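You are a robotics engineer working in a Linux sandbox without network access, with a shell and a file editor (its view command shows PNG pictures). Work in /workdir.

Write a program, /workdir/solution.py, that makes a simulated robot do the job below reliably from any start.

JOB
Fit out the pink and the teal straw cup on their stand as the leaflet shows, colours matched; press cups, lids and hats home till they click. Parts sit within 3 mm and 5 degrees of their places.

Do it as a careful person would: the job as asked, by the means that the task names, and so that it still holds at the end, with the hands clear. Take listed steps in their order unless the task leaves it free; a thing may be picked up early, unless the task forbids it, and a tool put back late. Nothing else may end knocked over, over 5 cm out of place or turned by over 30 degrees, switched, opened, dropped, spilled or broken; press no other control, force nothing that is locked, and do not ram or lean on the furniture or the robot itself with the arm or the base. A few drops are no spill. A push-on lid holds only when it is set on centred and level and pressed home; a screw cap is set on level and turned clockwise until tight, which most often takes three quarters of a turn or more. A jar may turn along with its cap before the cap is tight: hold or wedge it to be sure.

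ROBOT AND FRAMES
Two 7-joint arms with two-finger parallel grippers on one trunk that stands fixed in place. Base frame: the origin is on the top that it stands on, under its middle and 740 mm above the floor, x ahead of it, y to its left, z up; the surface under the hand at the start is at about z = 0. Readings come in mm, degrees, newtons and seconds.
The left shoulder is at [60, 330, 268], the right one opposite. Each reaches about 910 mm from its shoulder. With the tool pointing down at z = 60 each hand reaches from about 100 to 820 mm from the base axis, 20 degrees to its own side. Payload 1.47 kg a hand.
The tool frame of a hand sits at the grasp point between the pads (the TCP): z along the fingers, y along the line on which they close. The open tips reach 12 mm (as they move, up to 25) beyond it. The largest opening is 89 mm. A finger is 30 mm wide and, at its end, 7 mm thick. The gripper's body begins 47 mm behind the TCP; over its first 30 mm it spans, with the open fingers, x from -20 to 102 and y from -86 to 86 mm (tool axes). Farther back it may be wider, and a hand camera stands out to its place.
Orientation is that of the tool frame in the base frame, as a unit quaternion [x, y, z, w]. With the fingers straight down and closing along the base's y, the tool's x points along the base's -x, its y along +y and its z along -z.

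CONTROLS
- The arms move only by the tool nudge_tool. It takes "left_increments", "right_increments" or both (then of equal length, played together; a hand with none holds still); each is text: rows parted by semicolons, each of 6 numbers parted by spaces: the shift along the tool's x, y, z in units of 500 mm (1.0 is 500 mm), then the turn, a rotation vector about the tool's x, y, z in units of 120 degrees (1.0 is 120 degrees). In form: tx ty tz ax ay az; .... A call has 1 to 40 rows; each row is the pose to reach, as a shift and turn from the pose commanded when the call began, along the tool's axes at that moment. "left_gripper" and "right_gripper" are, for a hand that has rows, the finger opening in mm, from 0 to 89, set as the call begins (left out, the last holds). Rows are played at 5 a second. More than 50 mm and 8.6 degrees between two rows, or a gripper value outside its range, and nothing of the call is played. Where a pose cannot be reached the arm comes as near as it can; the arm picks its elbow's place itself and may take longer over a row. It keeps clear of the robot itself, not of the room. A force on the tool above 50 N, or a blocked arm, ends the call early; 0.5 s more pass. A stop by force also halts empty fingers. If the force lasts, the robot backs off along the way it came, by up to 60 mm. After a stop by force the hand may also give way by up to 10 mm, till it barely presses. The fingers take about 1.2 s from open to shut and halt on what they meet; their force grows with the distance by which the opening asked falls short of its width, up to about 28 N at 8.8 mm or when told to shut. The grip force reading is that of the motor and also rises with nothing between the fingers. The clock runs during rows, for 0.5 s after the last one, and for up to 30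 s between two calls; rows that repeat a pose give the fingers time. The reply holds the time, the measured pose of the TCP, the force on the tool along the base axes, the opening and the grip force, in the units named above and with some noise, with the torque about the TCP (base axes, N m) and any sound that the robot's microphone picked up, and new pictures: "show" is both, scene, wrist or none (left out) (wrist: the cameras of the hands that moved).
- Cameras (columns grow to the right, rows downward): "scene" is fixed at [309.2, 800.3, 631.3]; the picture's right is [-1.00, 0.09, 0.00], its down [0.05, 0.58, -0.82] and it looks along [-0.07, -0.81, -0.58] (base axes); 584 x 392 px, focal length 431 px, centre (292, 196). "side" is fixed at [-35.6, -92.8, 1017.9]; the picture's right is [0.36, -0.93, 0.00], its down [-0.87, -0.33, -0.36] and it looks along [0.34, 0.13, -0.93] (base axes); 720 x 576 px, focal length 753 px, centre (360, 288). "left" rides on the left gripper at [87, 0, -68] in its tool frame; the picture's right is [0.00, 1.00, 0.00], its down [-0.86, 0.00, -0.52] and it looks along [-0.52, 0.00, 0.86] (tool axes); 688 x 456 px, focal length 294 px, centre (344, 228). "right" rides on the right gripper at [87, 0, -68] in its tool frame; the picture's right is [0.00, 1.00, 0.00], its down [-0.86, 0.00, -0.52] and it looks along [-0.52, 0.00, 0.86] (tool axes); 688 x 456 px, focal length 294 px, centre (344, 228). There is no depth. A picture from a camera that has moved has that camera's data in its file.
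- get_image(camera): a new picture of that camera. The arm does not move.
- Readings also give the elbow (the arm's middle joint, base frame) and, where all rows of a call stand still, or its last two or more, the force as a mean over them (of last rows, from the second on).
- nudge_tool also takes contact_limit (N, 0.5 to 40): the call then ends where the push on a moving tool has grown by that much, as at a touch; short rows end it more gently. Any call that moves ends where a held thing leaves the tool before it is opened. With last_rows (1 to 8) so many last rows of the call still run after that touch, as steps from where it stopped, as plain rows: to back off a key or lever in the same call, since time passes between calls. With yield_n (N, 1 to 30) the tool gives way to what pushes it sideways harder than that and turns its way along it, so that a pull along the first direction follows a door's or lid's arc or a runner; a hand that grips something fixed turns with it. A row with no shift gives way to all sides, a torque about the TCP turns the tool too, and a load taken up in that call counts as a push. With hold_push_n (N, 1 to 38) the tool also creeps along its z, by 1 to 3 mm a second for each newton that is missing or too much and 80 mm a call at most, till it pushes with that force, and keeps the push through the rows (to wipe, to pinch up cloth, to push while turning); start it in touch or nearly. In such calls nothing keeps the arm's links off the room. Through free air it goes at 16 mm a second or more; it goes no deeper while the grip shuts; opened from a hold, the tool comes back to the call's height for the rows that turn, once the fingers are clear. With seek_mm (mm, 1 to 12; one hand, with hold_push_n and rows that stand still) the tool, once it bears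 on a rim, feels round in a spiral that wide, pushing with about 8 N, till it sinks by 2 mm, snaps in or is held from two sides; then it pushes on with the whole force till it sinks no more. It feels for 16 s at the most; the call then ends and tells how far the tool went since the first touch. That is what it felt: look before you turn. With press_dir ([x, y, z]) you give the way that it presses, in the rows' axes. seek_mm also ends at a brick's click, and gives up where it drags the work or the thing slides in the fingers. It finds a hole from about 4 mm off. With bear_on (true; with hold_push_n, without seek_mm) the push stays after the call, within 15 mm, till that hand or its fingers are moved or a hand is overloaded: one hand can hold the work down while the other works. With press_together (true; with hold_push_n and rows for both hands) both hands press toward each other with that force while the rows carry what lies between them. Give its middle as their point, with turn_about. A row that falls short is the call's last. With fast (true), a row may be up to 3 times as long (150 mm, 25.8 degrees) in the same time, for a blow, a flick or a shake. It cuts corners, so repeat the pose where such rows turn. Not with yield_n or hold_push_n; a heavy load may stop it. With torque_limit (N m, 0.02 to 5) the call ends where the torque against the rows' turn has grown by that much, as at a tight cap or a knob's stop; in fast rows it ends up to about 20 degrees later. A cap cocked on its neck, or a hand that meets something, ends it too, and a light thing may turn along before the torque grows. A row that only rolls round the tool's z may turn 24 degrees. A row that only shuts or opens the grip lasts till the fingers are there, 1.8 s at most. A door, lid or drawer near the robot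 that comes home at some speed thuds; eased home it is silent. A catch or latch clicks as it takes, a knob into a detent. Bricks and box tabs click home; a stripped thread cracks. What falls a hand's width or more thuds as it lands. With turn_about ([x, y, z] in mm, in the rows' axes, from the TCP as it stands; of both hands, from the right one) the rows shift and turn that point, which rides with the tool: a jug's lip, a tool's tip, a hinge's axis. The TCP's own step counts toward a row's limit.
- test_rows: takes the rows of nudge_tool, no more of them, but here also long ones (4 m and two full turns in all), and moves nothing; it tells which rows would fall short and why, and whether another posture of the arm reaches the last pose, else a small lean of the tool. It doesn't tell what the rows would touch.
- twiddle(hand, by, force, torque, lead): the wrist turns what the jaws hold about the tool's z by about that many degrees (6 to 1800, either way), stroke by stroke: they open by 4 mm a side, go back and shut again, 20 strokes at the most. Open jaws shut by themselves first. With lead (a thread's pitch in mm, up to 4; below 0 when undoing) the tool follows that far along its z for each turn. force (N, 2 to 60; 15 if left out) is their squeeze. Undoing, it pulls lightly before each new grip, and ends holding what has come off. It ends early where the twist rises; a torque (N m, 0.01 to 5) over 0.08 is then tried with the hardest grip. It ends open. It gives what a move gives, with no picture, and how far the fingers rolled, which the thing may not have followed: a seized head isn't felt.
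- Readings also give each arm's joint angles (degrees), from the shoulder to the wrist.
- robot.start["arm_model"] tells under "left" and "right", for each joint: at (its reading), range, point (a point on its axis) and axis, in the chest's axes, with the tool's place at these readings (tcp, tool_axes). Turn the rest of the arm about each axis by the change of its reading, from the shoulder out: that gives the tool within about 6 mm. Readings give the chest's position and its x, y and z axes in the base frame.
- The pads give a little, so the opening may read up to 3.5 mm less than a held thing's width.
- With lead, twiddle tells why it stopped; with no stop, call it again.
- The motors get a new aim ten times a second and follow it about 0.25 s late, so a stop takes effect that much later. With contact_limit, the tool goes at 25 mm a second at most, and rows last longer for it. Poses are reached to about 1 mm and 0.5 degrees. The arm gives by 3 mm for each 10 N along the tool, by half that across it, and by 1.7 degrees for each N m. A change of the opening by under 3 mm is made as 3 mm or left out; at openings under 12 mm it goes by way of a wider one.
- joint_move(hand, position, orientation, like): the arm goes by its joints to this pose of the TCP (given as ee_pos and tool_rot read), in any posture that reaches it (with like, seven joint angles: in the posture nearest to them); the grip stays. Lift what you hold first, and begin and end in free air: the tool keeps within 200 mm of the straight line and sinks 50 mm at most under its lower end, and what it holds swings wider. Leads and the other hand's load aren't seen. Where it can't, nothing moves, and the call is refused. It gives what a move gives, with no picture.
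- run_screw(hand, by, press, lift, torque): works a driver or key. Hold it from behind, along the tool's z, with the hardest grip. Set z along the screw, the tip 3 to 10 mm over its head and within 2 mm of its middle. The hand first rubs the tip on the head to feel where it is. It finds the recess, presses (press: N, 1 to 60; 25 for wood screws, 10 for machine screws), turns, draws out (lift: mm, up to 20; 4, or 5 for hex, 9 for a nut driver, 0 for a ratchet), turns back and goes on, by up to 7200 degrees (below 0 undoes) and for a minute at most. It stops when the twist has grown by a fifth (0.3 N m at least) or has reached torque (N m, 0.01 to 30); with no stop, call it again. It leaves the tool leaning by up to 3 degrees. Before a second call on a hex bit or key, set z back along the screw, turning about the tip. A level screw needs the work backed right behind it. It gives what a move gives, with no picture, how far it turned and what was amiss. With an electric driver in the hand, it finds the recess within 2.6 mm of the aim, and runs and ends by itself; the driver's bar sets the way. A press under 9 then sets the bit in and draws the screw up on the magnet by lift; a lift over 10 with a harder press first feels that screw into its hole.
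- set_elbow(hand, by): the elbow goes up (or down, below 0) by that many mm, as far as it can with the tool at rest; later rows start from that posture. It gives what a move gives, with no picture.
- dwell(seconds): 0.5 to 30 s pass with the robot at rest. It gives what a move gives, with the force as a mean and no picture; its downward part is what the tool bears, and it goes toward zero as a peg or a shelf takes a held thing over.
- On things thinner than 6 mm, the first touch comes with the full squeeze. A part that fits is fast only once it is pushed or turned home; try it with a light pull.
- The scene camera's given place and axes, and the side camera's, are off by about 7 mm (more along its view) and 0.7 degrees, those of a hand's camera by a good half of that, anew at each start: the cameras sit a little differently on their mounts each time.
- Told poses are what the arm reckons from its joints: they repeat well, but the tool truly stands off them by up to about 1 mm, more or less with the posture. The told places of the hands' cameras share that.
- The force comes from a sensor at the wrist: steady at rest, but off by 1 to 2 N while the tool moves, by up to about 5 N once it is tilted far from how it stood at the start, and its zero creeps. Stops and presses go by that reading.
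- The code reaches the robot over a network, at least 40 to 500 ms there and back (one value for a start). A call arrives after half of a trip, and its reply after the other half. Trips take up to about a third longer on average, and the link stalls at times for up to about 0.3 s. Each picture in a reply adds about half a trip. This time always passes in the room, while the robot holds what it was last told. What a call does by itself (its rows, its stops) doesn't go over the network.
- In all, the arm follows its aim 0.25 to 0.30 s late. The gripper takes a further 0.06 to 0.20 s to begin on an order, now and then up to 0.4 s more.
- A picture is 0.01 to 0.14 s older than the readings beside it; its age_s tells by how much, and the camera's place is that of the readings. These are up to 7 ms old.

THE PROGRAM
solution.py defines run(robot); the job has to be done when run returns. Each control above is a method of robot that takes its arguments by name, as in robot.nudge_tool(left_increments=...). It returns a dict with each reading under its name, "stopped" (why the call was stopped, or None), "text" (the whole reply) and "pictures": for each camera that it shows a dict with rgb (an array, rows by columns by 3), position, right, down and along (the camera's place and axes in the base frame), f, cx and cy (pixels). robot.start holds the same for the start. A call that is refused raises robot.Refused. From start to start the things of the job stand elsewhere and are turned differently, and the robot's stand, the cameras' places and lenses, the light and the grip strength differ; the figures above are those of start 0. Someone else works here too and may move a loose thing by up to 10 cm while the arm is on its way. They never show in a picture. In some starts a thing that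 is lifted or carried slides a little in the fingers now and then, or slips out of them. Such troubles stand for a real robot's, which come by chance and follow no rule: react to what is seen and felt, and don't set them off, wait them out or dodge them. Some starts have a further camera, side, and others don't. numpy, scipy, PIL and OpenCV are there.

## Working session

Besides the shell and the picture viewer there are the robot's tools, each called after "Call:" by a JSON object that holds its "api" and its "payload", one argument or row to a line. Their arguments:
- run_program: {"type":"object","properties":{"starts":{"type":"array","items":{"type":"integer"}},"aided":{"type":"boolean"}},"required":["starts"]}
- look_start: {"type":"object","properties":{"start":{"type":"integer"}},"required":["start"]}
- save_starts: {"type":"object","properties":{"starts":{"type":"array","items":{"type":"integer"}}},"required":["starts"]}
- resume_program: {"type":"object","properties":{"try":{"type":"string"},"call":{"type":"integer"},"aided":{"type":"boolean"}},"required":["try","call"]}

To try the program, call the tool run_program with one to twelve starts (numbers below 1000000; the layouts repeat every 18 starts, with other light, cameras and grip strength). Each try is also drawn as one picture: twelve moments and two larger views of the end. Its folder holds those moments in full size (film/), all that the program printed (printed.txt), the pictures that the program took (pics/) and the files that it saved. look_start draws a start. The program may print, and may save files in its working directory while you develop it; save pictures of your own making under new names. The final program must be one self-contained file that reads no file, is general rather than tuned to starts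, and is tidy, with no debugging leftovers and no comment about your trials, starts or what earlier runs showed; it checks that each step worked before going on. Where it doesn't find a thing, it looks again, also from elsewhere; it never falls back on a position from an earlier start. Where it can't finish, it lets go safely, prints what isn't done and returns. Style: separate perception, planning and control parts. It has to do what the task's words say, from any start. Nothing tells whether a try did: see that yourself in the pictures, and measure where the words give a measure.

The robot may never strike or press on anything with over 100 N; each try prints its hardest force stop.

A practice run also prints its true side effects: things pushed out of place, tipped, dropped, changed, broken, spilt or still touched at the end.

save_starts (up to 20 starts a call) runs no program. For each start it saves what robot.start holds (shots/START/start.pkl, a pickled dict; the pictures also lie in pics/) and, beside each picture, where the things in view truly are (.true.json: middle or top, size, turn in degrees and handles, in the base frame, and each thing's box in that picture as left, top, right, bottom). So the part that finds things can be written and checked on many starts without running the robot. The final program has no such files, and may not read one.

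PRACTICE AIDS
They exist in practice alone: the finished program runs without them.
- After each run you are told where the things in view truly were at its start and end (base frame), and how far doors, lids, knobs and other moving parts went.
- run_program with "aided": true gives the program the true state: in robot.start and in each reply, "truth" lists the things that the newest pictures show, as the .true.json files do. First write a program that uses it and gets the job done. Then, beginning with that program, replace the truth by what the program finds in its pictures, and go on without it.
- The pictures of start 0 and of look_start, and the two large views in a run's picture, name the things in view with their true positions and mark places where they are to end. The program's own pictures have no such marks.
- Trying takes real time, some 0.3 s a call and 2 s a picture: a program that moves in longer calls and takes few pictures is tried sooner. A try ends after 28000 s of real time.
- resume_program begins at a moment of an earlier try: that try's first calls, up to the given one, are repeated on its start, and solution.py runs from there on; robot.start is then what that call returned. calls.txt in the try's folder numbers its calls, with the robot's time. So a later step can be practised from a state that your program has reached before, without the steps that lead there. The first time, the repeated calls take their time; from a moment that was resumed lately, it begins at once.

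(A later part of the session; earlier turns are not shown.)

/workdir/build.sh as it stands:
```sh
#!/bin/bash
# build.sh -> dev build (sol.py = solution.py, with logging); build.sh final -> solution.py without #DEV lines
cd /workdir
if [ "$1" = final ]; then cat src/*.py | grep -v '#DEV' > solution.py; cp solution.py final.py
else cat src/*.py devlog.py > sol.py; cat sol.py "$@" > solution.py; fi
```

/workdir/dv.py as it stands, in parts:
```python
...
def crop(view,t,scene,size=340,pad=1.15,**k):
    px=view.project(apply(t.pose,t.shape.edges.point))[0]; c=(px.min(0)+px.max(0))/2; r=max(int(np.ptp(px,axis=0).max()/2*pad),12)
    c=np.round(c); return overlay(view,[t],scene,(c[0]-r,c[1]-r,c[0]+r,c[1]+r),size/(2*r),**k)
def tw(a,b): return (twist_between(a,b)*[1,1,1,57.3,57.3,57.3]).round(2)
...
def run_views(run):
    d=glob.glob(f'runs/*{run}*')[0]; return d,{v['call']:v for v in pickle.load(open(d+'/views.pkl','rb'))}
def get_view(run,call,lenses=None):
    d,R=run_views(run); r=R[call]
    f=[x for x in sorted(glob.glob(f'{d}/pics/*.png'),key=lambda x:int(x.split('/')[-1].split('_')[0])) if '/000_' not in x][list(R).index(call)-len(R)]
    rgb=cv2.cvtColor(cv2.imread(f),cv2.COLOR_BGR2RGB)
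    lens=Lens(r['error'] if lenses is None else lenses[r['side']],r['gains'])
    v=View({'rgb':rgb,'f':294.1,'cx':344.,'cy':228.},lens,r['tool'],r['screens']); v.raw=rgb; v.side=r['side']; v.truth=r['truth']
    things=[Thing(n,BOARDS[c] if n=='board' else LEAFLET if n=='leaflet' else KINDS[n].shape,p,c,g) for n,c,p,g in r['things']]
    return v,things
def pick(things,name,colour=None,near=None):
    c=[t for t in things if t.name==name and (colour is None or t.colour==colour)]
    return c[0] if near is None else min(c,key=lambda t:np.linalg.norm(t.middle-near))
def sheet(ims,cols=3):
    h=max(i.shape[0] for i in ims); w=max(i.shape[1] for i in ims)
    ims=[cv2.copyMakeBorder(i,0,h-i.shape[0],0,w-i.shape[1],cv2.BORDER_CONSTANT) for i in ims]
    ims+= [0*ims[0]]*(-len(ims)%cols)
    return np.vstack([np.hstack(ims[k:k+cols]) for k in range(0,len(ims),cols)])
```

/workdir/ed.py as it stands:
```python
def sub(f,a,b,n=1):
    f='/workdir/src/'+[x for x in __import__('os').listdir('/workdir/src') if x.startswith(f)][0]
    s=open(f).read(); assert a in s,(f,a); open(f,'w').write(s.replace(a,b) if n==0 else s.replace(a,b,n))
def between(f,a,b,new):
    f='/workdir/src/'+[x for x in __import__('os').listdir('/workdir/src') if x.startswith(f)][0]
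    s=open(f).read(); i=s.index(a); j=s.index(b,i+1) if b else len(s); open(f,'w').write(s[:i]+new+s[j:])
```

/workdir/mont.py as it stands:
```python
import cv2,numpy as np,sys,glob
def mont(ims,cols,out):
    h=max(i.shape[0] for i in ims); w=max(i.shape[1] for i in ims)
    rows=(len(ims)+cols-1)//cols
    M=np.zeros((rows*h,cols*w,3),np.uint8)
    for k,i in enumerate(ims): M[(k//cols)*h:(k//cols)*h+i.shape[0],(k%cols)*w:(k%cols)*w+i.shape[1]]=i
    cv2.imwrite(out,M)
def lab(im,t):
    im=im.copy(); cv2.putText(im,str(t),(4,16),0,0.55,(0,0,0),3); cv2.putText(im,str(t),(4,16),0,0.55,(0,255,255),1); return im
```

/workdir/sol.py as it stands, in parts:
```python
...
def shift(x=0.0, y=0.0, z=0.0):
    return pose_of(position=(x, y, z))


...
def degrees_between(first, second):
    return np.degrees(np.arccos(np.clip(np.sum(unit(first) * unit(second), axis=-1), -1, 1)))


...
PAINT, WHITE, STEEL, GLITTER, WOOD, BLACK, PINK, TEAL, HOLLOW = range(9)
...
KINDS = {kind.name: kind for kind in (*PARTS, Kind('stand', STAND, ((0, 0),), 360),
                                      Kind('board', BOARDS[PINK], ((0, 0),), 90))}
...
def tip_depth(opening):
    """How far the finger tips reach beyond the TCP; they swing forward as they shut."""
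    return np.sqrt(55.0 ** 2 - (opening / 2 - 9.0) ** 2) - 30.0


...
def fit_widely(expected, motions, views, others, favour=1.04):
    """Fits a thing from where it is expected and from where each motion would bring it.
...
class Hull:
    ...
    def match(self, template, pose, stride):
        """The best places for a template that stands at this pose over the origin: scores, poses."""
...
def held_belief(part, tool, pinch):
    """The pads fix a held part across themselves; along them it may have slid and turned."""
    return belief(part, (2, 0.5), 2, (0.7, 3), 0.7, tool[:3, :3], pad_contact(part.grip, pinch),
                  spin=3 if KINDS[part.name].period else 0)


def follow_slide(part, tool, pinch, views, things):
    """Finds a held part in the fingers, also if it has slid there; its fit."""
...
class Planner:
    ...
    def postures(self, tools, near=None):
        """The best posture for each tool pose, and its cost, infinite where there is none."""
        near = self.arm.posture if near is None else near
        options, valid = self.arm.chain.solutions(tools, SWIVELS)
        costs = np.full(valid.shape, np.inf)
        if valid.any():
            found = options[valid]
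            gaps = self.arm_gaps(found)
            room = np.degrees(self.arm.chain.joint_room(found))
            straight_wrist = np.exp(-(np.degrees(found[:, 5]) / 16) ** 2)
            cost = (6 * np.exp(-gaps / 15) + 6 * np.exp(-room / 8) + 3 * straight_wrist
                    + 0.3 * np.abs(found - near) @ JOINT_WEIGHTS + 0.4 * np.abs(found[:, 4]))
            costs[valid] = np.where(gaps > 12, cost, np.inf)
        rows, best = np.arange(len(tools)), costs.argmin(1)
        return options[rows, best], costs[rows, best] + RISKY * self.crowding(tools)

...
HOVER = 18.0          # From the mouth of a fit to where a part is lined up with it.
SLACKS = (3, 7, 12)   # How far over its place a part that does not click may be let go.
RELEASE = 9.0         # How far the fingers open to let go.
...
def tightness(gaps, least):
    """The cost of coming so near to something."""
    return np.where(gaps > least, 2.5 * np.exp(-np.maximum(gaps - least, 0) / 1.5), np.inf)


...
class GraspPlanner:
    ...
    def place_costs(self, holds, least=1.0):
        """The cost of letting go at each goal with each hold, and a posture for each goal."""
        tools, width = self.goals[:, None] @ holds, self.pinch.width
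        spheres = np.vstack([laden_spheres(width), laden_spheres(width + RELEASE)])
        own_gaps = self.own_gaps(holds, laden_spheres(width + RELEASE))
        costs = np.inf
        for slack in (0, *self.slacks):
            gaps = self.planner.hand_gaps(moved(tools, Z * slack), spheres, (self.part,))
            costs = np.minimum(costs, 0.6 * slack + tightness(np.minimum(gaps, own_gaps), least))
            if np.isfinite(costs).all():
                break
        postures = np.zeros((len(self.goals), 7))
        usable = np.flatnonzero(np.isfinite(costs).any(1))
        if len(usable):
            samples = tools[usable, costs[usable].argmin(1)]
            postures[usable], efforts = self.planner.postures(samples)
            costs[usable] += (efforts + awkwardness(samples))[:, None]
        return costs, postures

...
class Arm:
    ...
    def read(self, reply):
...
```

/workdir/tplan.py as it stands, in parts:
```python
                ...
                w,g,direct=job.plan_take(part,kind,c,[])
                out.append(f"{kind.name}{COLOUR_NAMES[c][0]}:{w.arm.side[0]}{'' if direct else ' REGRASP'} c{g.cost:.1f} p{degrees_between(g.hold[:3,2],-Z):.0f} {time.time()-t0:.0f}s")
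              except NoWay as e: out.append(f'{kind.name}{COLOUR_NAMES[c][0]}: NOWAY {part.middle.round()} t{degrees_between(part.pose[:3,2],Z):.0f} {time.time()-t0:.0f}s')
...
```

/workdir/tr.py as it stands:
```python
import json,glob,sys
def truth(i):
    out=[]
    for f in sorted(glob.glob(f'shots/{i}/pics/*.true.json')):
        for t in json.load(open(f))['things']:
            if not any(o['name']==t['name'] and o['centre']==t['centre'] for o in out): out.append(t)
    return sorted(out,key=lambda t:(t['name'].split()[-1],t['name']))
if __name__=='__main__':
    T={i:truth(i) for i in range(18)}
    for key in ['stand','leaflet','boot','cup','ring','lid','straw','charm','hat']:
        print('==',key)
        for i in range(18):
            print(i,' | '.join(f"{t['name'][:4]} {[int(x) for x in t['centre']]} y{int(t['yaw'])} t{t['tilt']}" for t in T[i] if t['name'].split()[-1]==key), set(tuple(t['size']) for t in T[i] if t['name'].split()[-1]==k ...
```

```bash
cd /workdir && cat > drops.py <<'E'
import glob,re,sys,numpy as np
for d in sorted(sum([glob.glob(f'runs/{p}_start*') for p in sys.argv[1:]],[])):
    if not glob.glob(d+'/replies.txt'): continue
    t0=None; prev=None
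    for l in open(d+'/replies.txt'):
        m=re.match(r"#(\d+) (\w+) (\{.*?\}) ([\d.]+) (\[.*?\])",l)
        if not m: continue
        if "'contact_limit': 14" in l: t0=float(m[4]); n0=int(m[1])
        if 'left the tool' in l or ('thud' in l and t0): print(d[5:],m[1],m[2],m[3][:70],'t since lift',round(float(m[4])-t0,1),'calls',int(m[1])-n0,m[5],'thud' in l,'left' if 'left the tool' in l else '')
E
python drops.py 00? 01? 02? | cut -c1-220
```

```text
014_start16 168 nudge_tool {'right_increments': '6 rows to [-0.0, 0.0, -44.1, 0.0, 0.0, 0.0]'} t since lift 65.3 calls 36 [276.2, 115.0, 168.3] False left
016_start109 166 nudge_tool {'left_increments': '4 rows to [0.0, 0.0, -91.2, 0.0, 0.0, 0.0]'} t since lift 0.6 calls 1 [331.0, 403.3, 161.6] False left
018_start133 546 joint_move {'hand': 'left'} t since lift 6.6 calls 5 [452.2, 103.9, 361.0] True left
018_start139 351 joint_move {'hand': 'left'} t since lift 3.0 calls 2 [315.8, 132.4, 225.9] True left
023_start133 75 nudge_tool {'left_increments': '10 rows to [-25.0, -0.0, -43.3, -0.0, -0.0, 0.0]' t since lift 0.0 calls 0 [191.7, 256.1, 84.7] False left
023_start133 461 joint_move {'hand': 'left'} t since lift 4.9 calls 3 [317.2, 125.1, 353.8] True left
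023_start138 532 joint_move {'hand': 'left'} t since lift 4.3 calls 5 [464.1, 69.8, 255.8] True left
028_start181 492 nudge_tool {'left_increments': '16 rows to [-0.2, 0.0, 61.0, -0.0, -0.0, 0.0]', ' t since lift 37.2 calls 18 [393.1, 31.7, 185.5] False left
028_start184 625 nudge_tool {'left_increments': '2 rows to [0.0, 0.0, 0.0, 0.0, 0.0, 0.0]', 'left_ t since lift 61.8 calls 32 [274.8, 81.9, 213.1] True 
028_start194 482 joint_move {'hand': 'left'} t since lift 8.9 calls 7 [412.4, -33.9, 277.8] True left
028_start194 483 dwell {'seconds': 0.5} t since lift 10.2 calls 8 [413.7, -33.7, 278.6] True 
028_start194 484 nudge_tool {'right_increments': '2 rows to [0.0, 0.0, 0.0, 0.0, 0.0, 0.0]', 'righ t since lift 12.0 calls 9 [357.5, -301.8, 296.7] True 
```

```bash
cd /workdir && python - <<'E'
from ed import *
sub('50','''            straight_wrist = np.exp(-(np.degrees(found[:, 5]) / 16) ** 2)
            cost = (6 * np.exp(-gaps / 15) + 6 * np.exp(-room / 8) + 3 * straight_wrist
''','''            wrist_not_bent_down = np.exp(-(np.degrees(found[:, 5]).clip(0) / 16) ** 2)
            cost = (6 * np.exp(-gaps / 15) + 6 * np.exp(-room / 8) + 3 * wrist_not_bent_down
''')
sub('55','''            costs = np.minimum(costs, 0.6 * slack + tightness(np.minimum(gaps, own_gaps), least))
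            if np.isfinite(costs).all():
                break
''','''            costs = np.minimum(costs, 6 * slack / max(self.entry, 10)
                               + tightness(np.minimum(gaps, own_gaps), least))
            if (gaps > least + 2).all():
                break
''')
sub('tplan.py' if 0 else '55','SLACKS = (3, 7, 12)','SLACKS = (3, 7, 12)')
s=open('tplan.py').read()
s=s.replace("""p{degrees_between(g.hold[:3,2],-Z):.0f} {time""","""p{degrees_between(g.hold[:3,2],-Z):.0f} w{g.pinch.width:.0f} z{(g.hold@shift(z=tip_depth(g.pinch.width)))[2,3]:.0f} {'FLIP' if g.way.last_posture[5]<0.15 else ''} {time""")
open('tplan.py','w').write(s)
E
./build.sh; (python tplan.py charm cup hat 0 1 2 3 4 5 6 7 8 > a.txt &  python tplan.py charm cup hat 9 10 11 12 13 14 15 16 17 > b.txt; wait); cat a.txt b.txt
```

```text
Still running in the background as job /tmp/bash_jobs.1000/5e9e8620eaae (pid 8476).
```

```bash
cd /workdir && cat a.txt b.txt | sed 's/  / /g'
```

```text
0 cupp:r c4.2 p22 w54 z66 31s | cupt:l c4.0 p0 w54 z72 28s | charmp:r c8.4 p22 w38 z-1 9s | charmt:l c10.1 p22 w38 z-1 18s | hatp:r c11.4 p75 w19 z-8 8s | hatt:l c6.7 p60 w19 z-8 8s
1 cupp:r c2.6 p0 w54 z72 1s | cupt:l c2.7 p0 w54 z72 1s | charmp:r c6.2 p8 w38 z-2 3s | charmt:l c7.8 p15 w38 z-1 3s | hatp:r c12.3 p105 w19 z-4 3s | hatt:l c10.1 p90 w19 z-5 7s
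2 cupp:r c5.8 p45 w54 z43 24s | cupt:l c5.4 p45 w54 z49 25s | charmp:r c7.6 p22 w38 z-1 3s | charmt:l c7.9 p15 w38 z-1 4s | hatp:r REGRASP c9.5 p135 w19 z14 38s | hatt:l c9.0 p60 w19 z-8 8s
3 cupp:r c6.1 p60 w54 z50 30s | cupt:l c7.5 p60 w54 z52 30s | charmp:r c7.1 p15 w38 z-1 3s | charmt:l c7.6 p15 w38 z-1 3s | hatp:r c10.0 p22 w19 z6 5s | hatt:l c9.2 p105 w19 z12 5s
4 cupp:r c3.1 p0 w54 z72 1s | cupt:l c7.7 p60 w54 z52 26s | charmp:r c7.1 p15 w38 z-1 3s | charmt:l c7.1 p15 w38 z-1 3s | hatp:r c12.7 p90 w19 z-8 FLIP 6s | hatt:l c10.0 p22 w19 z6 5s
5 cupp:r c5.2 p45 w54 z55 21s | cupt:l c4.9 p45 w54 z48 16s | charmp:r c6.0 p8 w38 z-2 3s | charmt:l c7.1 p15 w38 z-1 3s | hatp:r c13.7 p105 w19 z-4 8s | hatt:l c8.5 p75 w19 z-1 5s
6 cupp:r c2.8 p0 w54 z72 1s | cupt:l c11.7 p75 w54 z49 30s | charmp:r c7.0 p15 w38 z-1 3s | charmt:l c8.2 p22 w38 z-1 6s | hatp:r c8.0 p90 w19 z-8 6s | hatt:l c6.8 p75 w19 z-9 7s
7 cupp:r c3.8 p0 w54 z72 23s | cupt:l c11.4 p75 w54 z60 29s | charmp:r c7.4 p15 w38 z-1 3s | charmt:l c10.3 p22 w38 z-1 17s | hatp:r c7.0 p75 w19 z-9 8s | hatt:l c12.7 p45 w19 z-5 5s
8 cupp:r c7.6 p60 w54 z52 24s | cupt:l c7.6 p30 w54 z55 25s | charmp:r c9.3 p22 w38 z-1 16s | charmt:l c6.4 p15 w38 z-1 3s | hatp:r c8.1 p45 w19 z-9 5s | hatt:l c7.0 p45 w19 z-10 6s
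9 cupp:r c2.9 p0 w54 z72 1s | cupt:l c2.4 p0 w54 z72 1s | charmp:r c5.7 p8 w38 z-2 3s | charmt:l c7.0 p15 w38 z-1 3s | hatp:r c7.7 p75 w19 z-9 7s | hatt:l c9.9 p60 w19 z-8 8s
10 cupp:r c7.2 p60 w54 z52 29s | cupt:l c3.0 p0 w54 z72 1s | charmp:r c5.2 p8 w38 z-2 3s | charmt:l c7.7 p22 w38 z-1 2s | hatp:r c10.8 p75 w19 z-8 6s | hatt:l c13.6 p90 w19 z-8 FLIP 6s
11 cupp:r c2.9 p0 w54 z72 1s | cupt:l c10.3 p75 w54 z56 31s | charmp:r c6.9 p15 w38 z-1 3s | charmt:l c6.8 p15 w38 z-1 3s | hatp:r c11.3 p75 w19 z7 6s | hatt:l c10.8 p105 w19 z15 4s
12 cupp:r c6.3 p60 w54 z50 26s | cupt:l c7.5 p60 w54 z52 29s | charmp:r c7.5 p15 w38 z-1 4s | charmt:l c7.1 p15 w38 z-1 3s | hatp:r c11.4 p105 w19 z-7 6s | hatt:l c6.6 p45 w19 z-9 9s
13 cupp:r c7.6 p60 w54 z52 31s | cupt:l c2.8 p0 w54 z67 1s | charmp:r c6.8 p15 w38 z-1 3s | charmt:l c6.6 p15 w38 z-1 3s | hatp:r c10.3 p22 w19 z6 5s | hatt:l c6.0 p30 w19 z-6 8s
14 cupp:r c4.4 p15 w54 z56 34s | cupt:l c4.3 p15 w54 z56 28s | charmp:r c11.4 p30 w38 z0 17s | charmt:l c7.7 p15 w38 z-1 3s | hatp:r REGRASP c9.7 p111 w29 z17 14s | hatt:l c12.0 p22 w19 z6 5s
15 cupp:r c8.4 p90 w54 z61 26s | cupt:l c7.3 p45 w54 z66 29s | charmp:r c5.2 p8 w38 z-2 3s | charmt:l c6.9 p15 w38 z-1 3s | hatp:r c14.5 p105 w19 z-7 5s | hatt:l c6.7 p60 w19 z-8 8s
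16 cupp:r c9.2 p60 w54 z84 30s | cupt:l c2.7 p0 w54 z72 1s | charmp:r c6.7 p15 w38 z-1 3s | charmt:l c7.6 p15 w38 z-1 3s | hatp:r c11.2 p22 w19 z6 6s | hatt:l c7.7 p45 w19 z-9 7s
17 cupp:r c2.3 p0 w54 z72 1s | cupt:l c5.4 p45 w54 z57 23s | charmp:r c5.7 p8 w38 z-2 3s | charmt:l c9.0 p22 w38 z-1 13s | hatp:r c7.0 p75 w19 z-9 7s | hatt:l c9.7 p45 w19 z-9 8s
```

```bash
cd /workdir && sed -n '/#58[0-9] === GRASP <hatt/,$p' runs/028_start184/dev.txt | grep -v ' still ' | cut -c1-260 | head -40; echo; grep -E '^#(28[0-9]|29[0-9]|3[0-6][0-9]) ' runs/028_start196/dev.txt | grep -v ' still ' | cut -c1-260 | head -30; grep -E 'lean ' runs/028_start196/dev.txt | grep -v GRASP | cut -c1-200
```

```text
#282 held [0.4, -0.42, 0.71, 0.16, -0.29, -0.88] [0.38/338] true [330.0, -6.0, 176.0] t1 y114.0
#290 held [-0.07, -0.17, 0.24, -0.21, 0.11, 0.04] [0.42/466] true [331.0, -7.0, 138.0] t1 y114.0
#290 lineup <handlest [330.7, -7.1, 138.4] t0.4 h-66> true [331.0, -7.0, 138.0] t1 y114.0 [0.42/466] [0.58/800] [0.49/620] <cupt [330.3, -7.7, 78.4] t0.5 h-65> true [330.0, -7.0, 78.0] t0 y-155.0
#293 felt 0.2
#299 result <handlest [329.1, -4.6, 99.8] t0.0 h-64> true [330.0, -7.0, 100.0] t0 y115.0 off [-1.19, 3.0, -0.45, 0.29, -0.04, 0.32] [0.39/371]
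#299 TROUBLE Mishap('the handles does not sit right')
#300 === GRASP <handlest [329.1, -4.6, 99.8] t0.0 h-64>  cost 3.0 w57.9 open76 lean 0/0 grip [0.0, -0.0, 67.3] cpu 210
#326 search []
#326 TROUBLE Mishap('the handles is not seen where it was')
#327 === GRASP <handlest [330.2, -7.3, 99.7] t0.0 h-65>  cost 2.9 w57.9 open76 lean 0/0 grip [0.0, -0.0, 67.3] cpu 214
#343 held [-0.47, 0.1, 0.8, -0.09, -0.05, 0.14] [0.44/338] true [331.0, -7.0, 176.0] t0 y115.0
#349 held [1.11, 0.36, 0.27, 0.07, -0.56, 0.14] [0.41/472] true [330.0, -7.0, 137.0] t0 y115.0
#349 lineup <handlest [330.3, -7.0, 137.7] t0.7 h-65> true [330.0, -7.0, 137.0] t0 y115.0 [0.41/471] [0.58/776] [0.51/621] <cupt [330.3, -7.3, 78.4] t0.3 h-65> true [330.0, -7.0, 78.0] t0 y-155.0
#352 felt 0.5
#358 result <handlest [330.6, -7.7, 99.4] t0.5 h-65> true [331.0, -7.0, 100.0] t0 y115.0 off [-0.09, -0.21, -0.86, 0.18, 0.4, -0.41] [0.36/418]
#359 === GRASP <lidp [309.9, -210.2, 17.8] t0.1 h0>  cost 3.1 w56.8 open75 lean 0/0 grip [0.0, 0.0, 27.9] cpu 232
#640 lean -1.5 -0.0 true [274.0, 117.0, 199.0] t1 y53.0 true [274.0, 115.0, 136.0] t0 y-31.0
#678 lean 2.9 1.2 true [333.0, -7.0, 199.0] t2 y-102.0 true [330.0, -8.0, 136.0] t0 y-125.0
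#695 lean -0.9 2.2 true [330.0, -7.0, 199.0] t0 y-104.0 true [330.0, -8.0, 136.0] t0 y-125.0
#709 lean -2.5 -0.0 true [330.0, -8.0, 199.0] t0 y-103.0 true [330.0, -8.0, 136.0] t0 y-125.0
```

```bash
cd /workdir && grep -E '^#(59[0-9]|6[0-9][0-9]|7[0-9][0-9]) ' runs/028_start184/dev.txt | grep -v ' still ' | cut -c1-260 | head -40; cat > t196.py <<'E'
from dv import *
run='028_start196'; d,R=run_views(run)
calls=[c for c in R if 294<=c<=299]+[c for c in R if 690<=c<=709]; print(calls)
ims=[]
for c in calls:
    v,things=get_view(run,c)
    t=pick(things,'handles',TEAL) if c<300 else pick(things,'hat',TEAL)
    ims.append(crop(v,t,things,380,1.15 if c<300 else 2.2))
cv2.imwrite('v/a.png',sheet(ims,4))
E
python t196.py
```

```text
#595 REFUSED joint_move left [491.0, 138.0, 337.0] [44.0, -30.0, -13.0, 147.0, 82.0, 3.0, 105.0] from [41.2, -30.3, -26.2, 151.9, 155.3, -58.7, 106.8] it found no way there; nothing
#597 REFUSED joint_move left [491.0, 138.0, 337.0] [44.0, -30.0, -13.0, 147.0, 82.0, 3.0, 105.0] from [40.1, -29.3, -18.0, 148.9, 121.4, -27.0, 103.0] it found no way there; nothing
#602 held [-3.88, -5.44, -9.38, 16.36, -9.81, 0.02] [0.43/84] true [269.0, 72.0, 227.0] t1 y75.0
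#607 held [-0.13, -0.44, -0.48, -1.99, 0.77, -0.11] [0.31/121] true [269.0, 72.0, 227.0] t1 y75.0
#607 lineup <hatt [263.3, 61.7, 217.2] t16.0 h164> true [269.0, 72.0, 227.0] t1 y75.0 [0.29/125] [0.67/555] [0.53/427] [0.76/81] <strawt [268.7, 70.4, 112.6] t0.2 h-61> true [269.0, 71.0, 113.0] t0 y-151.0
#612 held [4.48, 7.42, 8.86, -20.72, 12.71, 0.02] [0.38/85] true [276.0, 83.0, 233.0] t17 y76.0
#612 lineup <hatt [276.3, 83.2, 234.4] t25.4 h163> true [276.0, 83.0, 233.0] t17 y76.0 [0.36/86] [0.59/524] [0.52/464] [0.72/84] <strawt [268.6, 70.7, 112.7] t0.1 h-61> true [269.0, 71.0, 113.0] t0 y-151.0
#617 held [-0.21, -0.69, -10.15, 31.0, -19.52, 0.07] [0.41/105] true [269.0, 71.0, 226.0] t8 y74.0
#617 lineup <hatt [264.6, 63.1, 215.0] t32.1 h160> true [269.0, 71.0, 226.0] t8 y74.0 [0.41/107] [0.70/535] [0.45/422] [0.66/86] <strawt [269.0, 71.4, 112.7] t0.2 h-61> true [269.0, 71.0, 113.0] t0 y-151.0
#621 felt 0.2
#624 pushed -6.7 False
#630 result <hatt [269.7, 69.7, 206.3] t1.0 h160> true [303.0, -62.0, 199.0] t0 y-54.0 off [1.91, 0.8, 7.2, -0.06, 0.18, 0.0] [0.08/191]
#630 TROUBLE Mishap('the hat is not seen at its place')
#631 === GRASP <hatt [269.7, 69.7, 206.3] t1.0 h-0>  cost 1.4 w19 open37 lean 1/0 grip [0.0, -0.0, 14.1] cpu 281
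#655 search [('hat', 7)] <hatt [280.3, 194.4, 14.7] t107.1 h-98>
#655 TROUBLE Mishap('the hat is not where it was')
#655 === GRASP <hatt [280.3, 194.4, 14.7] t107.1 h-7>  cost 10.3 w19 open37 lean 17/90 grip [-7.9, -0.0, 19.5] cpu 294
#671 REFUSED joint_move left [466.0, 57.0, 225.0] [60.0, -14.0, -33.0, 145.0, 106.0, 28.0, -40.0] from [85.5, -24.5, -33.4, 144.8, 147.3, -49.1, -113.7] it found no way there; nothing
#676 held [-0.11, 0.58, 1.09, 1.31, 0.04, 0.03] [0.43/102] true [268.0, 70.0, 285.0] t2 y-54.0
#682 held [0.55, 0.48, -1.21, 0.31, 0.86, 0.06] [0.53/158] true [268.0, 70.0, 225.0] t2 y-54.0
#682 lineup <hatt [268.2, 69.6, 226.8] t2.8 h-121> true [268.0, 70.0, 225.0] t2 y-54.0 [0.51/156] [0.60/198] [0.47/350] [0.47/59] <strawt [268.4, 69.7, 112.8] t1.2 h-61> true [269.0, 71.0, 113.0] t2 y-143.0
#685 felt 1.6
#688 pushed 1.3 True
#694 result <hatt [268.8, 70.1, 200.1] t0.7 h-121> true [269.0, 70.0, 199.0] t1 y-51.0 off [-0.07, -0.11, 0.94, -0.08, -0.51, 0.0] [0.64/198]
#694 lean 0.1 -0.0 true [269.0, 70.0, 199.0] t1 y-51.0 true [269.0, 70.0, 136.0] t0 y-136.0
#698 END cpu 306
[297, 299, 693, 695, 699, 707, 709]
```

View /workdir/v/a.png

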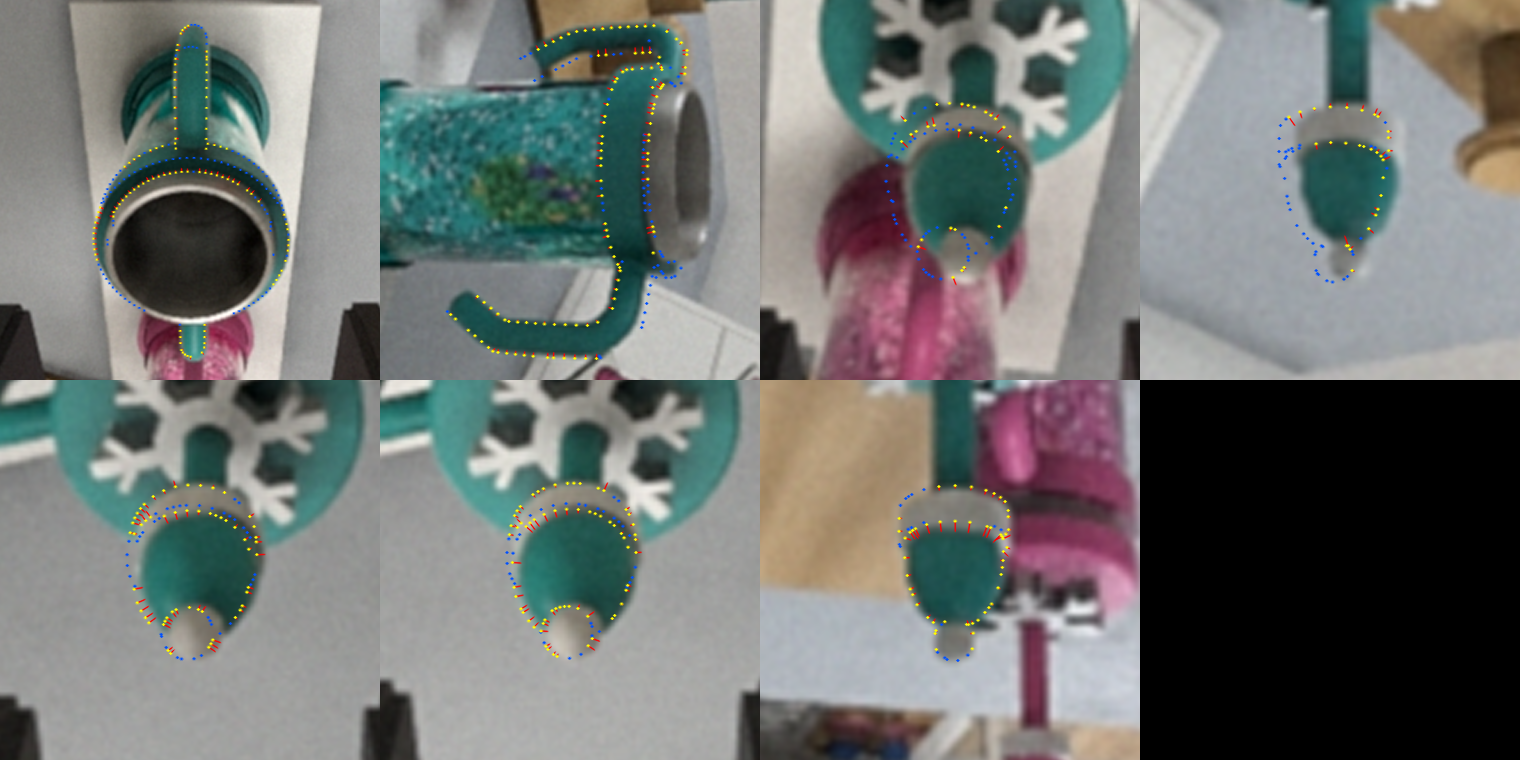

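```bash
cd /workdir && cat > t184.py <<'E'
from dv import *
run='028_start184'; d,R=run_views(run)
calls=[c for c in R if 585<=c<=607]; print(calls)
ims=[]
for c in calls:
    v,things=get_view(run,c)
    t=pick(things,'hat',TEAL)
    ims.append(crop(v,t,things,460,2.6))
    if c==602:
        print(t.grip.round(2)); tr=replace(t); others=[x for x in things if x is not t]
        f=fit_widely(held_belief(tr,v.tool,KINDS['hat'].pinches[0]),[],[v],others); print(f.support,f.count,tw(t.pose,tr.pose))
        ims.append(crop(v,tr,[tr]+others,460,2.6))
        f=follow_slide(t,v.tool,KINDS['hat'].pinches[0],[v],things); print(f.support,f.count); ims.append(crop(v,t,things,460,2.6))
cv2.imwrite('v/a.png',sheet(ims,3))
E
python t184.py; grep -E '^#5[78][0-9] ' runs/028_start184/dev.txt | cut -c1-200 | tail -4
```

```text
[587, 602, 605, 607]
[[-0.26 -0.96 -0.14 11.92]
 [-0.97  0.26  0.    0.83]
 [ 0.03  0.14 -0.99 26.83]
 [ 0.    0.    0.    1.  ]]
0.33157430168872926 87 [-2.15 -2.81 -1.35 -2.9   1.52  0.01]
0.4338506319351958 84
#578 === GRASP <hatt [238.7, 353.9, 22.0] t0.0 h0>  cost 8.7 w19 open37 lean 8/8 grip [11.4, 0.0, 27.1] cpu 251
#584 still <hatt [238.7, 353.9, 22.0] t0.0 h0> <hatt [239.1, 354.3, 22.0] t0.0 h-0> [0.52/74]
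#587 still <hatt [239.1, 354.3, 22.0] t0.0 h-0> <hatt [239.2, 354.3, 22.0] t0.0 h-0> [0.45/105]
#587 still <hatt [239.2, 354.3, 22.0] t0.0 h-0> <hatt [239.1, 354.4, 21.9] t0.0 h-0> [0.48/179]
```

View /workdir/v/a.png

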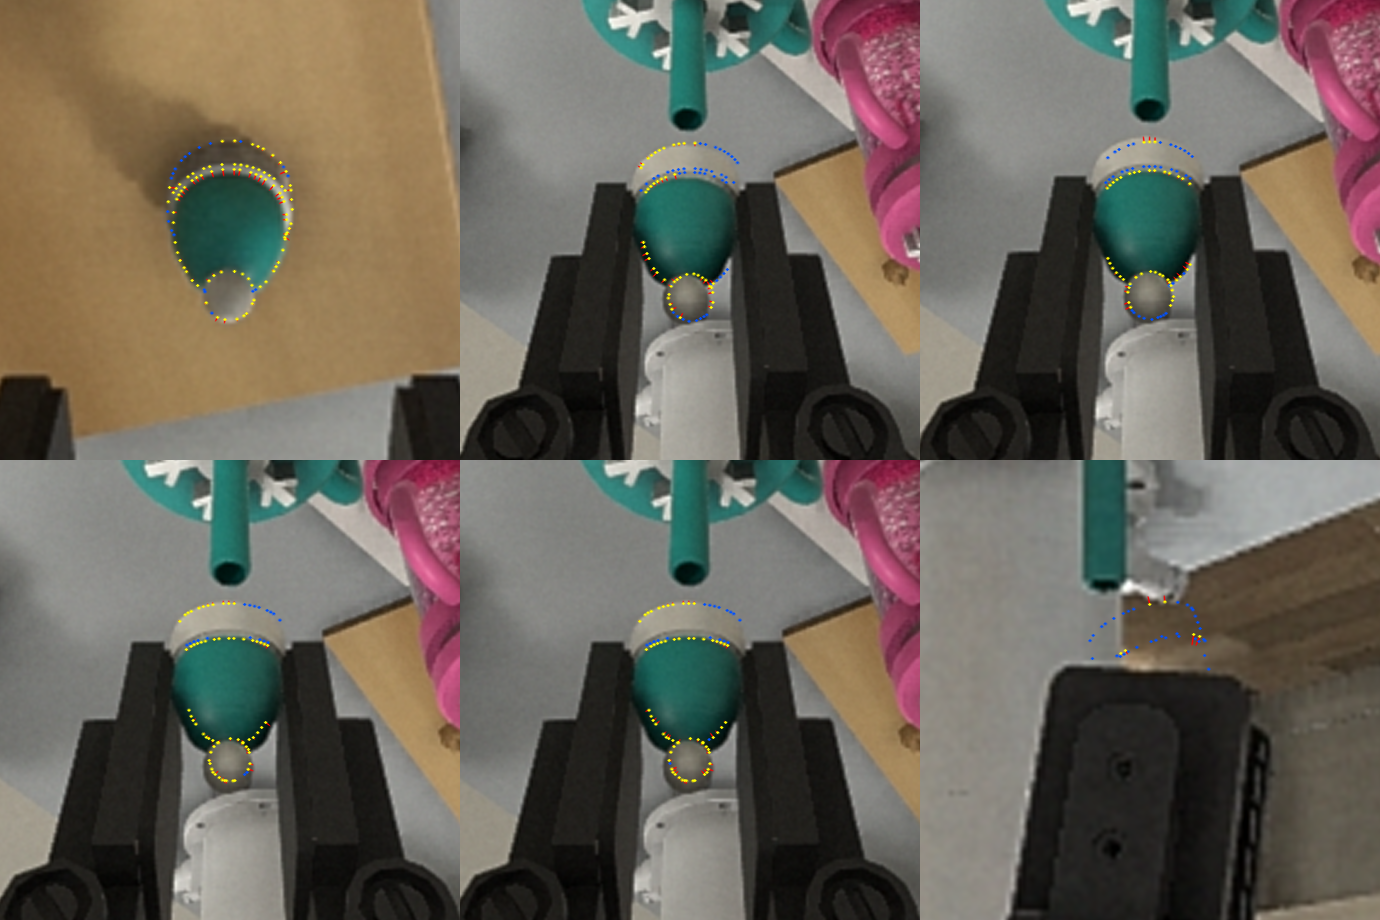

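```bash
cd /workdir && grep -h -E 'lineup <hat' runs/02[38]*/dev.txt | sed -E 's/.*true \[[^]]*\] t[0-9]+ y[-0-9.]+ (\[[0-9.\/]+\]) \[.*/\1/' | tr '\n' ' '; echo; for k in boot cup handles lid straw charm hat; do echo -n "$k: "; cat runs/02[38]*/dev.txt | awk -v k="$k" '/=== GRASP/{on=index($0,"<"k)>0} on&&/ felt /{printf "f%s ",$3} on&&/ pushed /{printf "p%s%s ",$3,substr($4,1,1)}'; echo; done; grep -h ' lean ' runs/02[38]*/dev.txt | grep -v GRASP | python -c "
import sys,re,numpy as np
for l in sys.stdin:
    m=re.match(r'#\d+ lean (\S+) (\S+) true (\[.*?\]).*true (\[.*?\])',l)
    print(f'({m[1]},{m[2]})~{tuple((np.array(eval(m[3]))-eval(m[4]))[:2].astype(int).tolist())}'.replace(' ',''),end=' ')"
```

```text
[0.69/143] [0.57/141] [0.62/151] [0.69/152] [0.64/150] [0.67/146] [0.58/191] [0.56/189] [0.55/144] [0.54/61] [0.56/145] [0.62/173] [0.59/169] [0.57/146] [0.61/152] [0.35/104] [0.37/102] [0.34/109] [0.54/136] [0.57/147] [0.52/143] [0.67/112] [0.65/109] [0.65/116] [0.65/113] [0.71/157] [0.29/125] [0.36/86] [0.41/107] [0.51/156] [0.52/156] [0.59/137] [0.57/154] [0.54/164] [0.49/150] [0.66/164] [0.55/143] [0.57/143] [0.39/134] [0.46/149] [0.44/68] [0.40/77] [0.48/106] 
boot: f0.4 f0.8 f0.8 f0.1 f0.8 f0.7 f1.1 f0.1 f0.3 f1.0 f0.8 f0.4 f0.7 f0.6 f0.4 f0.5 f0.9 f0.4 f0.6 f1.1 f1.2 f0.2 f4.3 p4.1F f0.4 f0.6 f0.0 f0.8 f1.3 f0.6 f0.6 f1.4 f-0.1 f1.3 f0.8 f0.6 f0.3 
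cup: f2.0 p1.9F f1.0 p1.1F f8.9 p1.0F f1.2 p1.2F f1.4 p1.3F f2.1 p2.1F f1.2 p1.2F f0.8 p0.7F f0.8 p0.8F f2.3 p2.1F f1.3 p1.2F f1.5 p1.5F f0.9 p0.9F f16.2 p1.0F f2.3 p2.3F f2.3 p2.1F f0.8 p0.7F f2.1 p2.1F f0.7 p0.5F f1.6 p1.5F f1.0 p0.9F f2.1 p2.2F f1.7 p1.8F f0.8 p0.8F f1.0 p1.0F f0.3 p0.6F f1.2 p1.2F f1.4 p1.3F f1.4 p1.2F f1.9 p1.8F f1.5 p1.5F f1.9 p1.7F f2.1 p2.2F f2.0 p2.0F 
handles: f-0.0 f-0.1 f0.2 f0.3 f0.2 f0.4 f0.3 f-0.6 f0.0 f0.2 f0.4 f-0.0 f-0.0 f0.2 f0.1 f0.3 f-0.1 f0.4 f0.6 f-0.2 f0.1 f-0.3 f0.2 f-0.1 f-0.3 f0.1 f0.4 f1.8 f-0.0 f-0.1 f0.1 f-0.1 f-0.0 f0.2 f0.5 
lid: f1.1 p-0.1T f1.2 p0.1T f1.5 p0.2T f1.1 p0.5T f1.7 p0.7T f0.5 p0.4T f1.5 p0.1T f2.1 p1.1T f1.4 p0.3T f1.9 p0.8T f1.3 p0.6T f1.4 p-0.1T f1.9 p0.8T f2.0 p1.2T f0.9 p0.9F f2.5 p1.5T f1.3 p-0.2T f0.7 p-0.4T f1.6 p0.3T f1.4 p0.4T f1.4 p0.5T f1.7 p1.1T f1.5 p0.5T f0.9 p-0.2T f2.4 p1.3T f1.5 p0.3T f1.6 p0.4T f1.6 p1.1T f1.1 p0.9T f1.2 p0.3T f1.1 p1.2T f1.3 p0.5T f1.6 p0.8T f2.0 p1.0T 
straw: f0.2 f-0.2 f0.6 f0.6 f-0.5 f0.4 f0.3 f-1.0 f0.6 f0.1 f0.0 f0.2 f-0.0 f0.3 f0.2 f-0.6 f0.3 f-0.4 f-0.1 f0.1 f0.9 f-0.2 f0.3 f0.0 f0.5 f-0.4 f0.0 f0.3 f0.2 f0.0 f0.5 f0.3 f-0.1 f0.5 f0.1 
charm: f0.5 f0.7 f-0.2 f1.2 f0.3 f48.7 f50.4 f50.5 f50.4 f50.4 f50.4 f50.5 f50.2 f50.4 f50.4 f50.4 f50.6 f50.5 f3.8 p4.2F f0.5 f49.5 f0.3 f0.7 f2.3 f6.4 p6.5F f0.3 f3.4 p3.6F f49.5 f1.9 f1.1 f1.0 f0.1 f1.1 f2.1 f0.8 f2.0 f0.9 f1.7 f-0.1 f2.3 f-0.6 f1.0 f1.1 f1.2 f-0.1 f49.5 f1.7 f0.6 
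hat: f-0.1 p-0.1T f1.9 p0.9T f0.9 p0.3T f0.8 p0.3T f0.2 p-1.3T f1.3 p0.9T f1.4 p1.1T f0.8 p0.7T f1.8 p0.8T f1.7 p0.7T f1.9 p0.7T f1.7 p0.5T f6.6 p-3.0F f1.7 p1.3T f0.4 p-0.8T f0.7 p0.1T f1.8 p0.8T f1.6 p0.1T f1.8 p1.1T f0.2 p-6.7F f1.6 p1.3T f2.4 p0.9T f1.2 p-0.4T f1.5 p0.7T f1.1 p0.9T f2.2 p0.8T f1.3 p0.8T f1.2 p0.6T f-0.5 p-1.0T f4.6 p2.2F f1.5 p0.7T 
(-2.8,0.7)~(-2,0) (-1.7,-4.2)~(-1,0) (-4.2,0.8)~(0,0) (0.3,0.1)~(0,0) (0.6,-0.1)~(1,0) (1.1,0.0)~(1,0) (2.0,3.0)~(2,1) (1.4,-1.8)~(0,0) (-2.3,-3.3)~(1,0) (-1.0,-2.7)~(-1,-2) (-3.9,2.7)~(0,0) (-1.3,-1.7)~(1,0) (-0.5,0.1)~(0,0) (0.2,-0.4)~(0,0) (-0.1,0.3)~(0,0) (0.7,0.5)~(1,0) (-0.1,0.9)~(-1,1) (0.3,0.7)~(1,0) (-6.4,-2.4)~(-4,-2) (-3.4,1.8)~(-2,0) (0.9,2.3)~(1,0) (-0.4,5.0)~(0,5) (-2.5,0.0)~(0,1) (-1.0,-4.8)~(1,0) (0.1,-0.0)~(0,0) (-0.1,0.4)~(1,0) (-0.4,-0.1)~(0,0) (-0.3,0.3)~(0,0) (-0.5,1.6)~(0,0) (-0.5,-0.1)~(0,0) (0.1,-0.0)~(0,0) (0.0,0.6)~(1,0) (-0.6,0.2)~(-1,0) (-2.1,2.4)~(-2,1) (-0.9,-0.3)~(1,0) (0.3,-0.4)~(1,0) (0.2,0.1)~(0,-1) (-0.8,-0.1)~(0,0) (-1.1,0.5)~(0,1) (-1.0,-0.1)~(0,1) (-1.5,-0.0)~(0,2) (2.9,1.2)~(3,1) (-0.9,2.2)~(0,1) (-2.5,-0.0)~(0,0) 
```

```bash
cd /workdir && for f in $(grep -l -E 'felt (4[89]|50)' runs/02[38]*/dev.txt); do echo $f; grep -B3 -A3 -E 'felt (4[89])' $f | grep -v still | cut -c1-250; done; grep -B4 -A3 'felt 3.8' runs/023*/dev.txt | cut -d- -f2- | cut -c1-250
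```

```text
runs/023_start131/dev.txt
#505 held [0.62, 0.18, 0.05, 0.07, -0.23, 0.16] [0.39/297] true [378.0, 34.0, 218.0] t0 y-32.0
#505 lineup <charm [378.0, 33.8, 218.3] t1.5 h88> true [378.0, 34.0, 218.0] t0 y-32.0 [0.37/298] [0.68/631] [0.47/444] [0.60/66] <strawt [375.8, 32.4, 113.0] t0.2 h-62> true [375.0, 34.0, 113.0] t0 y-152.0
#508 felt 48.7
#514 held [-0.03, 0.14, 0.98, -1.44, 3.46, -0.19] [0.40/303] true [377.0, 33.0, 218.0] t3 y-32.0
#514 lineup <charm [376.5, 32.8, 218.2] t3.9 h88> true [377.0, 33.0, 218.0] t3 y-32.0 [0.37/302] [0.67/634] [0.44/438] [0.55/71] <strawt [376.0, 32.6, 113.0] t0.7 h-62> true [375.0, 34.0, 113.0] t0 y-152.0
#519 held [0.84, 0.3, 0.54, 0.22, -0.4, 0.04] [0.38/302] true [378.0, 34.0, 217.0] t1 y-32.0
runs/023_start133/dev.txt
#612 no way: no clear route
#614 held [0.16, -0.07, -0.49, -0.03, -0.02, -0.04] [0.76/274] true [169.0, 15.0, 217.0] t0 y-161.0
#614 lineup <charm [168.3, 15.8, 217.4] t0.4 h-41> true [169.0, 15.0, 217.0] t0 y-161.0 [0.76/274] [0.80/117] [0.59/243] [0.76/54] <strawt [166.9, 13.5, 113.4] t0.1 h5> true [167.0, 15.0, 113.0] t0 y-150.0
#617 felt 49.5
#621 held [-0.03, 0.16, 0.17, 0.01, 0.05, 0.03] [0.76/277] true [167.0, 14.0, 217.0] t0 y-160.0
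#621 lineup <charm [166.6, 14.0, 217.7] t0.1 h-40> true [167.0, 14.0, 217.0] t0 y-160.0 [0.76/277] [0.80/121] [0.62/248] [0.75/56] <strawt [166.6, 14.5, 113.1] t0.3 h5> true [167.0, 15.0, 113.0] t0 y-150.0
#624 felt 0.3
runs/023_start139/dev.txt
#512 held [-0.01, 0.33, 0.08, 0.15, -0.06, -0.02] [0.48/320] true [233.0, 1.0, 217.0] t0 y176.0
#512 lineup <charm [232.8, 0.5, 217.7] t1.4 h-64> true [233.0, 1.0, 217.0] t0 y176.0 [0.47/321] [0.66/556] [0.38/477] [0.44/75] <strawt [232.1, 2.8, 112.8] t0.4 h-65> true [232.0, 2.0, 113.0] t0 y-151.0
#515 felt 49.5
#521 held [0.09, -0.11, -0.2, -0.09, 0.1, -0.0] [0.47/320] true [233.0, 4.0, 217.0] t1 y175.0
#521 lineup <charm [232.2, 2.9, 217.4] t0.2 h-65> true [233.0, 4.0, 217.0] t1 y175.0 [0.47/322] [0.66/540] [0.36/461] [0.42/77] <strawt [232.7, 2.7, 112.8] t0.5 h-65> true [233.0, 2.0, 113.0] t1 y-149.0
#524 felt 1.9
runs/028_start196/dev.txt
#525 held [0.71, 0.66, -0.22, 0.39, -0.37, -0.09] [0.37/338] true [275.0, 116.0, 218.0] t0 y55.0
#525 lineup <charm [273.7, 115.4, 218.2] t1.3 h175> true [275.0, 116.0, 218.0] t0 y55.0 [0.34/336] [0.68/619] [0.51/435] [0.43/76] <strawp [273.6, 115.8, 113.2] t0.2 h70> true [274.0, 114.0, 113.0] t0 y-31.0
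#528 felt 49.5
#534 held [0.23, 0.47, 0.1, 0.06, 0.25, -0.11] [0.35/336] true [275.0, 116.0, 217.0] t1 y55.0
#534 lineup <charm [274.4, 117.1, 217.6] t0.3 h175> true [275.0, 116.0, 217.0] t1 y55.0 [0.35/341] [0.67/625] [0.53/440] [0.44/73] <strawp [273.4, 115.6, 113.2] t0.3 h70> true [274.0, 114.0, 113.0] t0 y-31.0
#537 felt 1.7
#554 felt 50.4
#558 felt 50.4
#562 felt 50.6
#566 felt 50.5
runs/023_start131/dev.txt:#570 felt 3.8
#573 pushed 4.2 False
#579 result <charm [375.4, 33.0, 150.1] t0.1 h88> true [375.0, 33.0, 149.0] t0 y-32.0 off [-0.6, -0.71, 0.47, 0.04, -0.1, -0.25] [0.72/410]
#581 === GRASP <hatp [204.5, -239.5, 14.9] t110.0 h171>  cost 7.0 w19 open37 lean 35/75 grip [8.0, -0.0, 20.3] cpu 331
```

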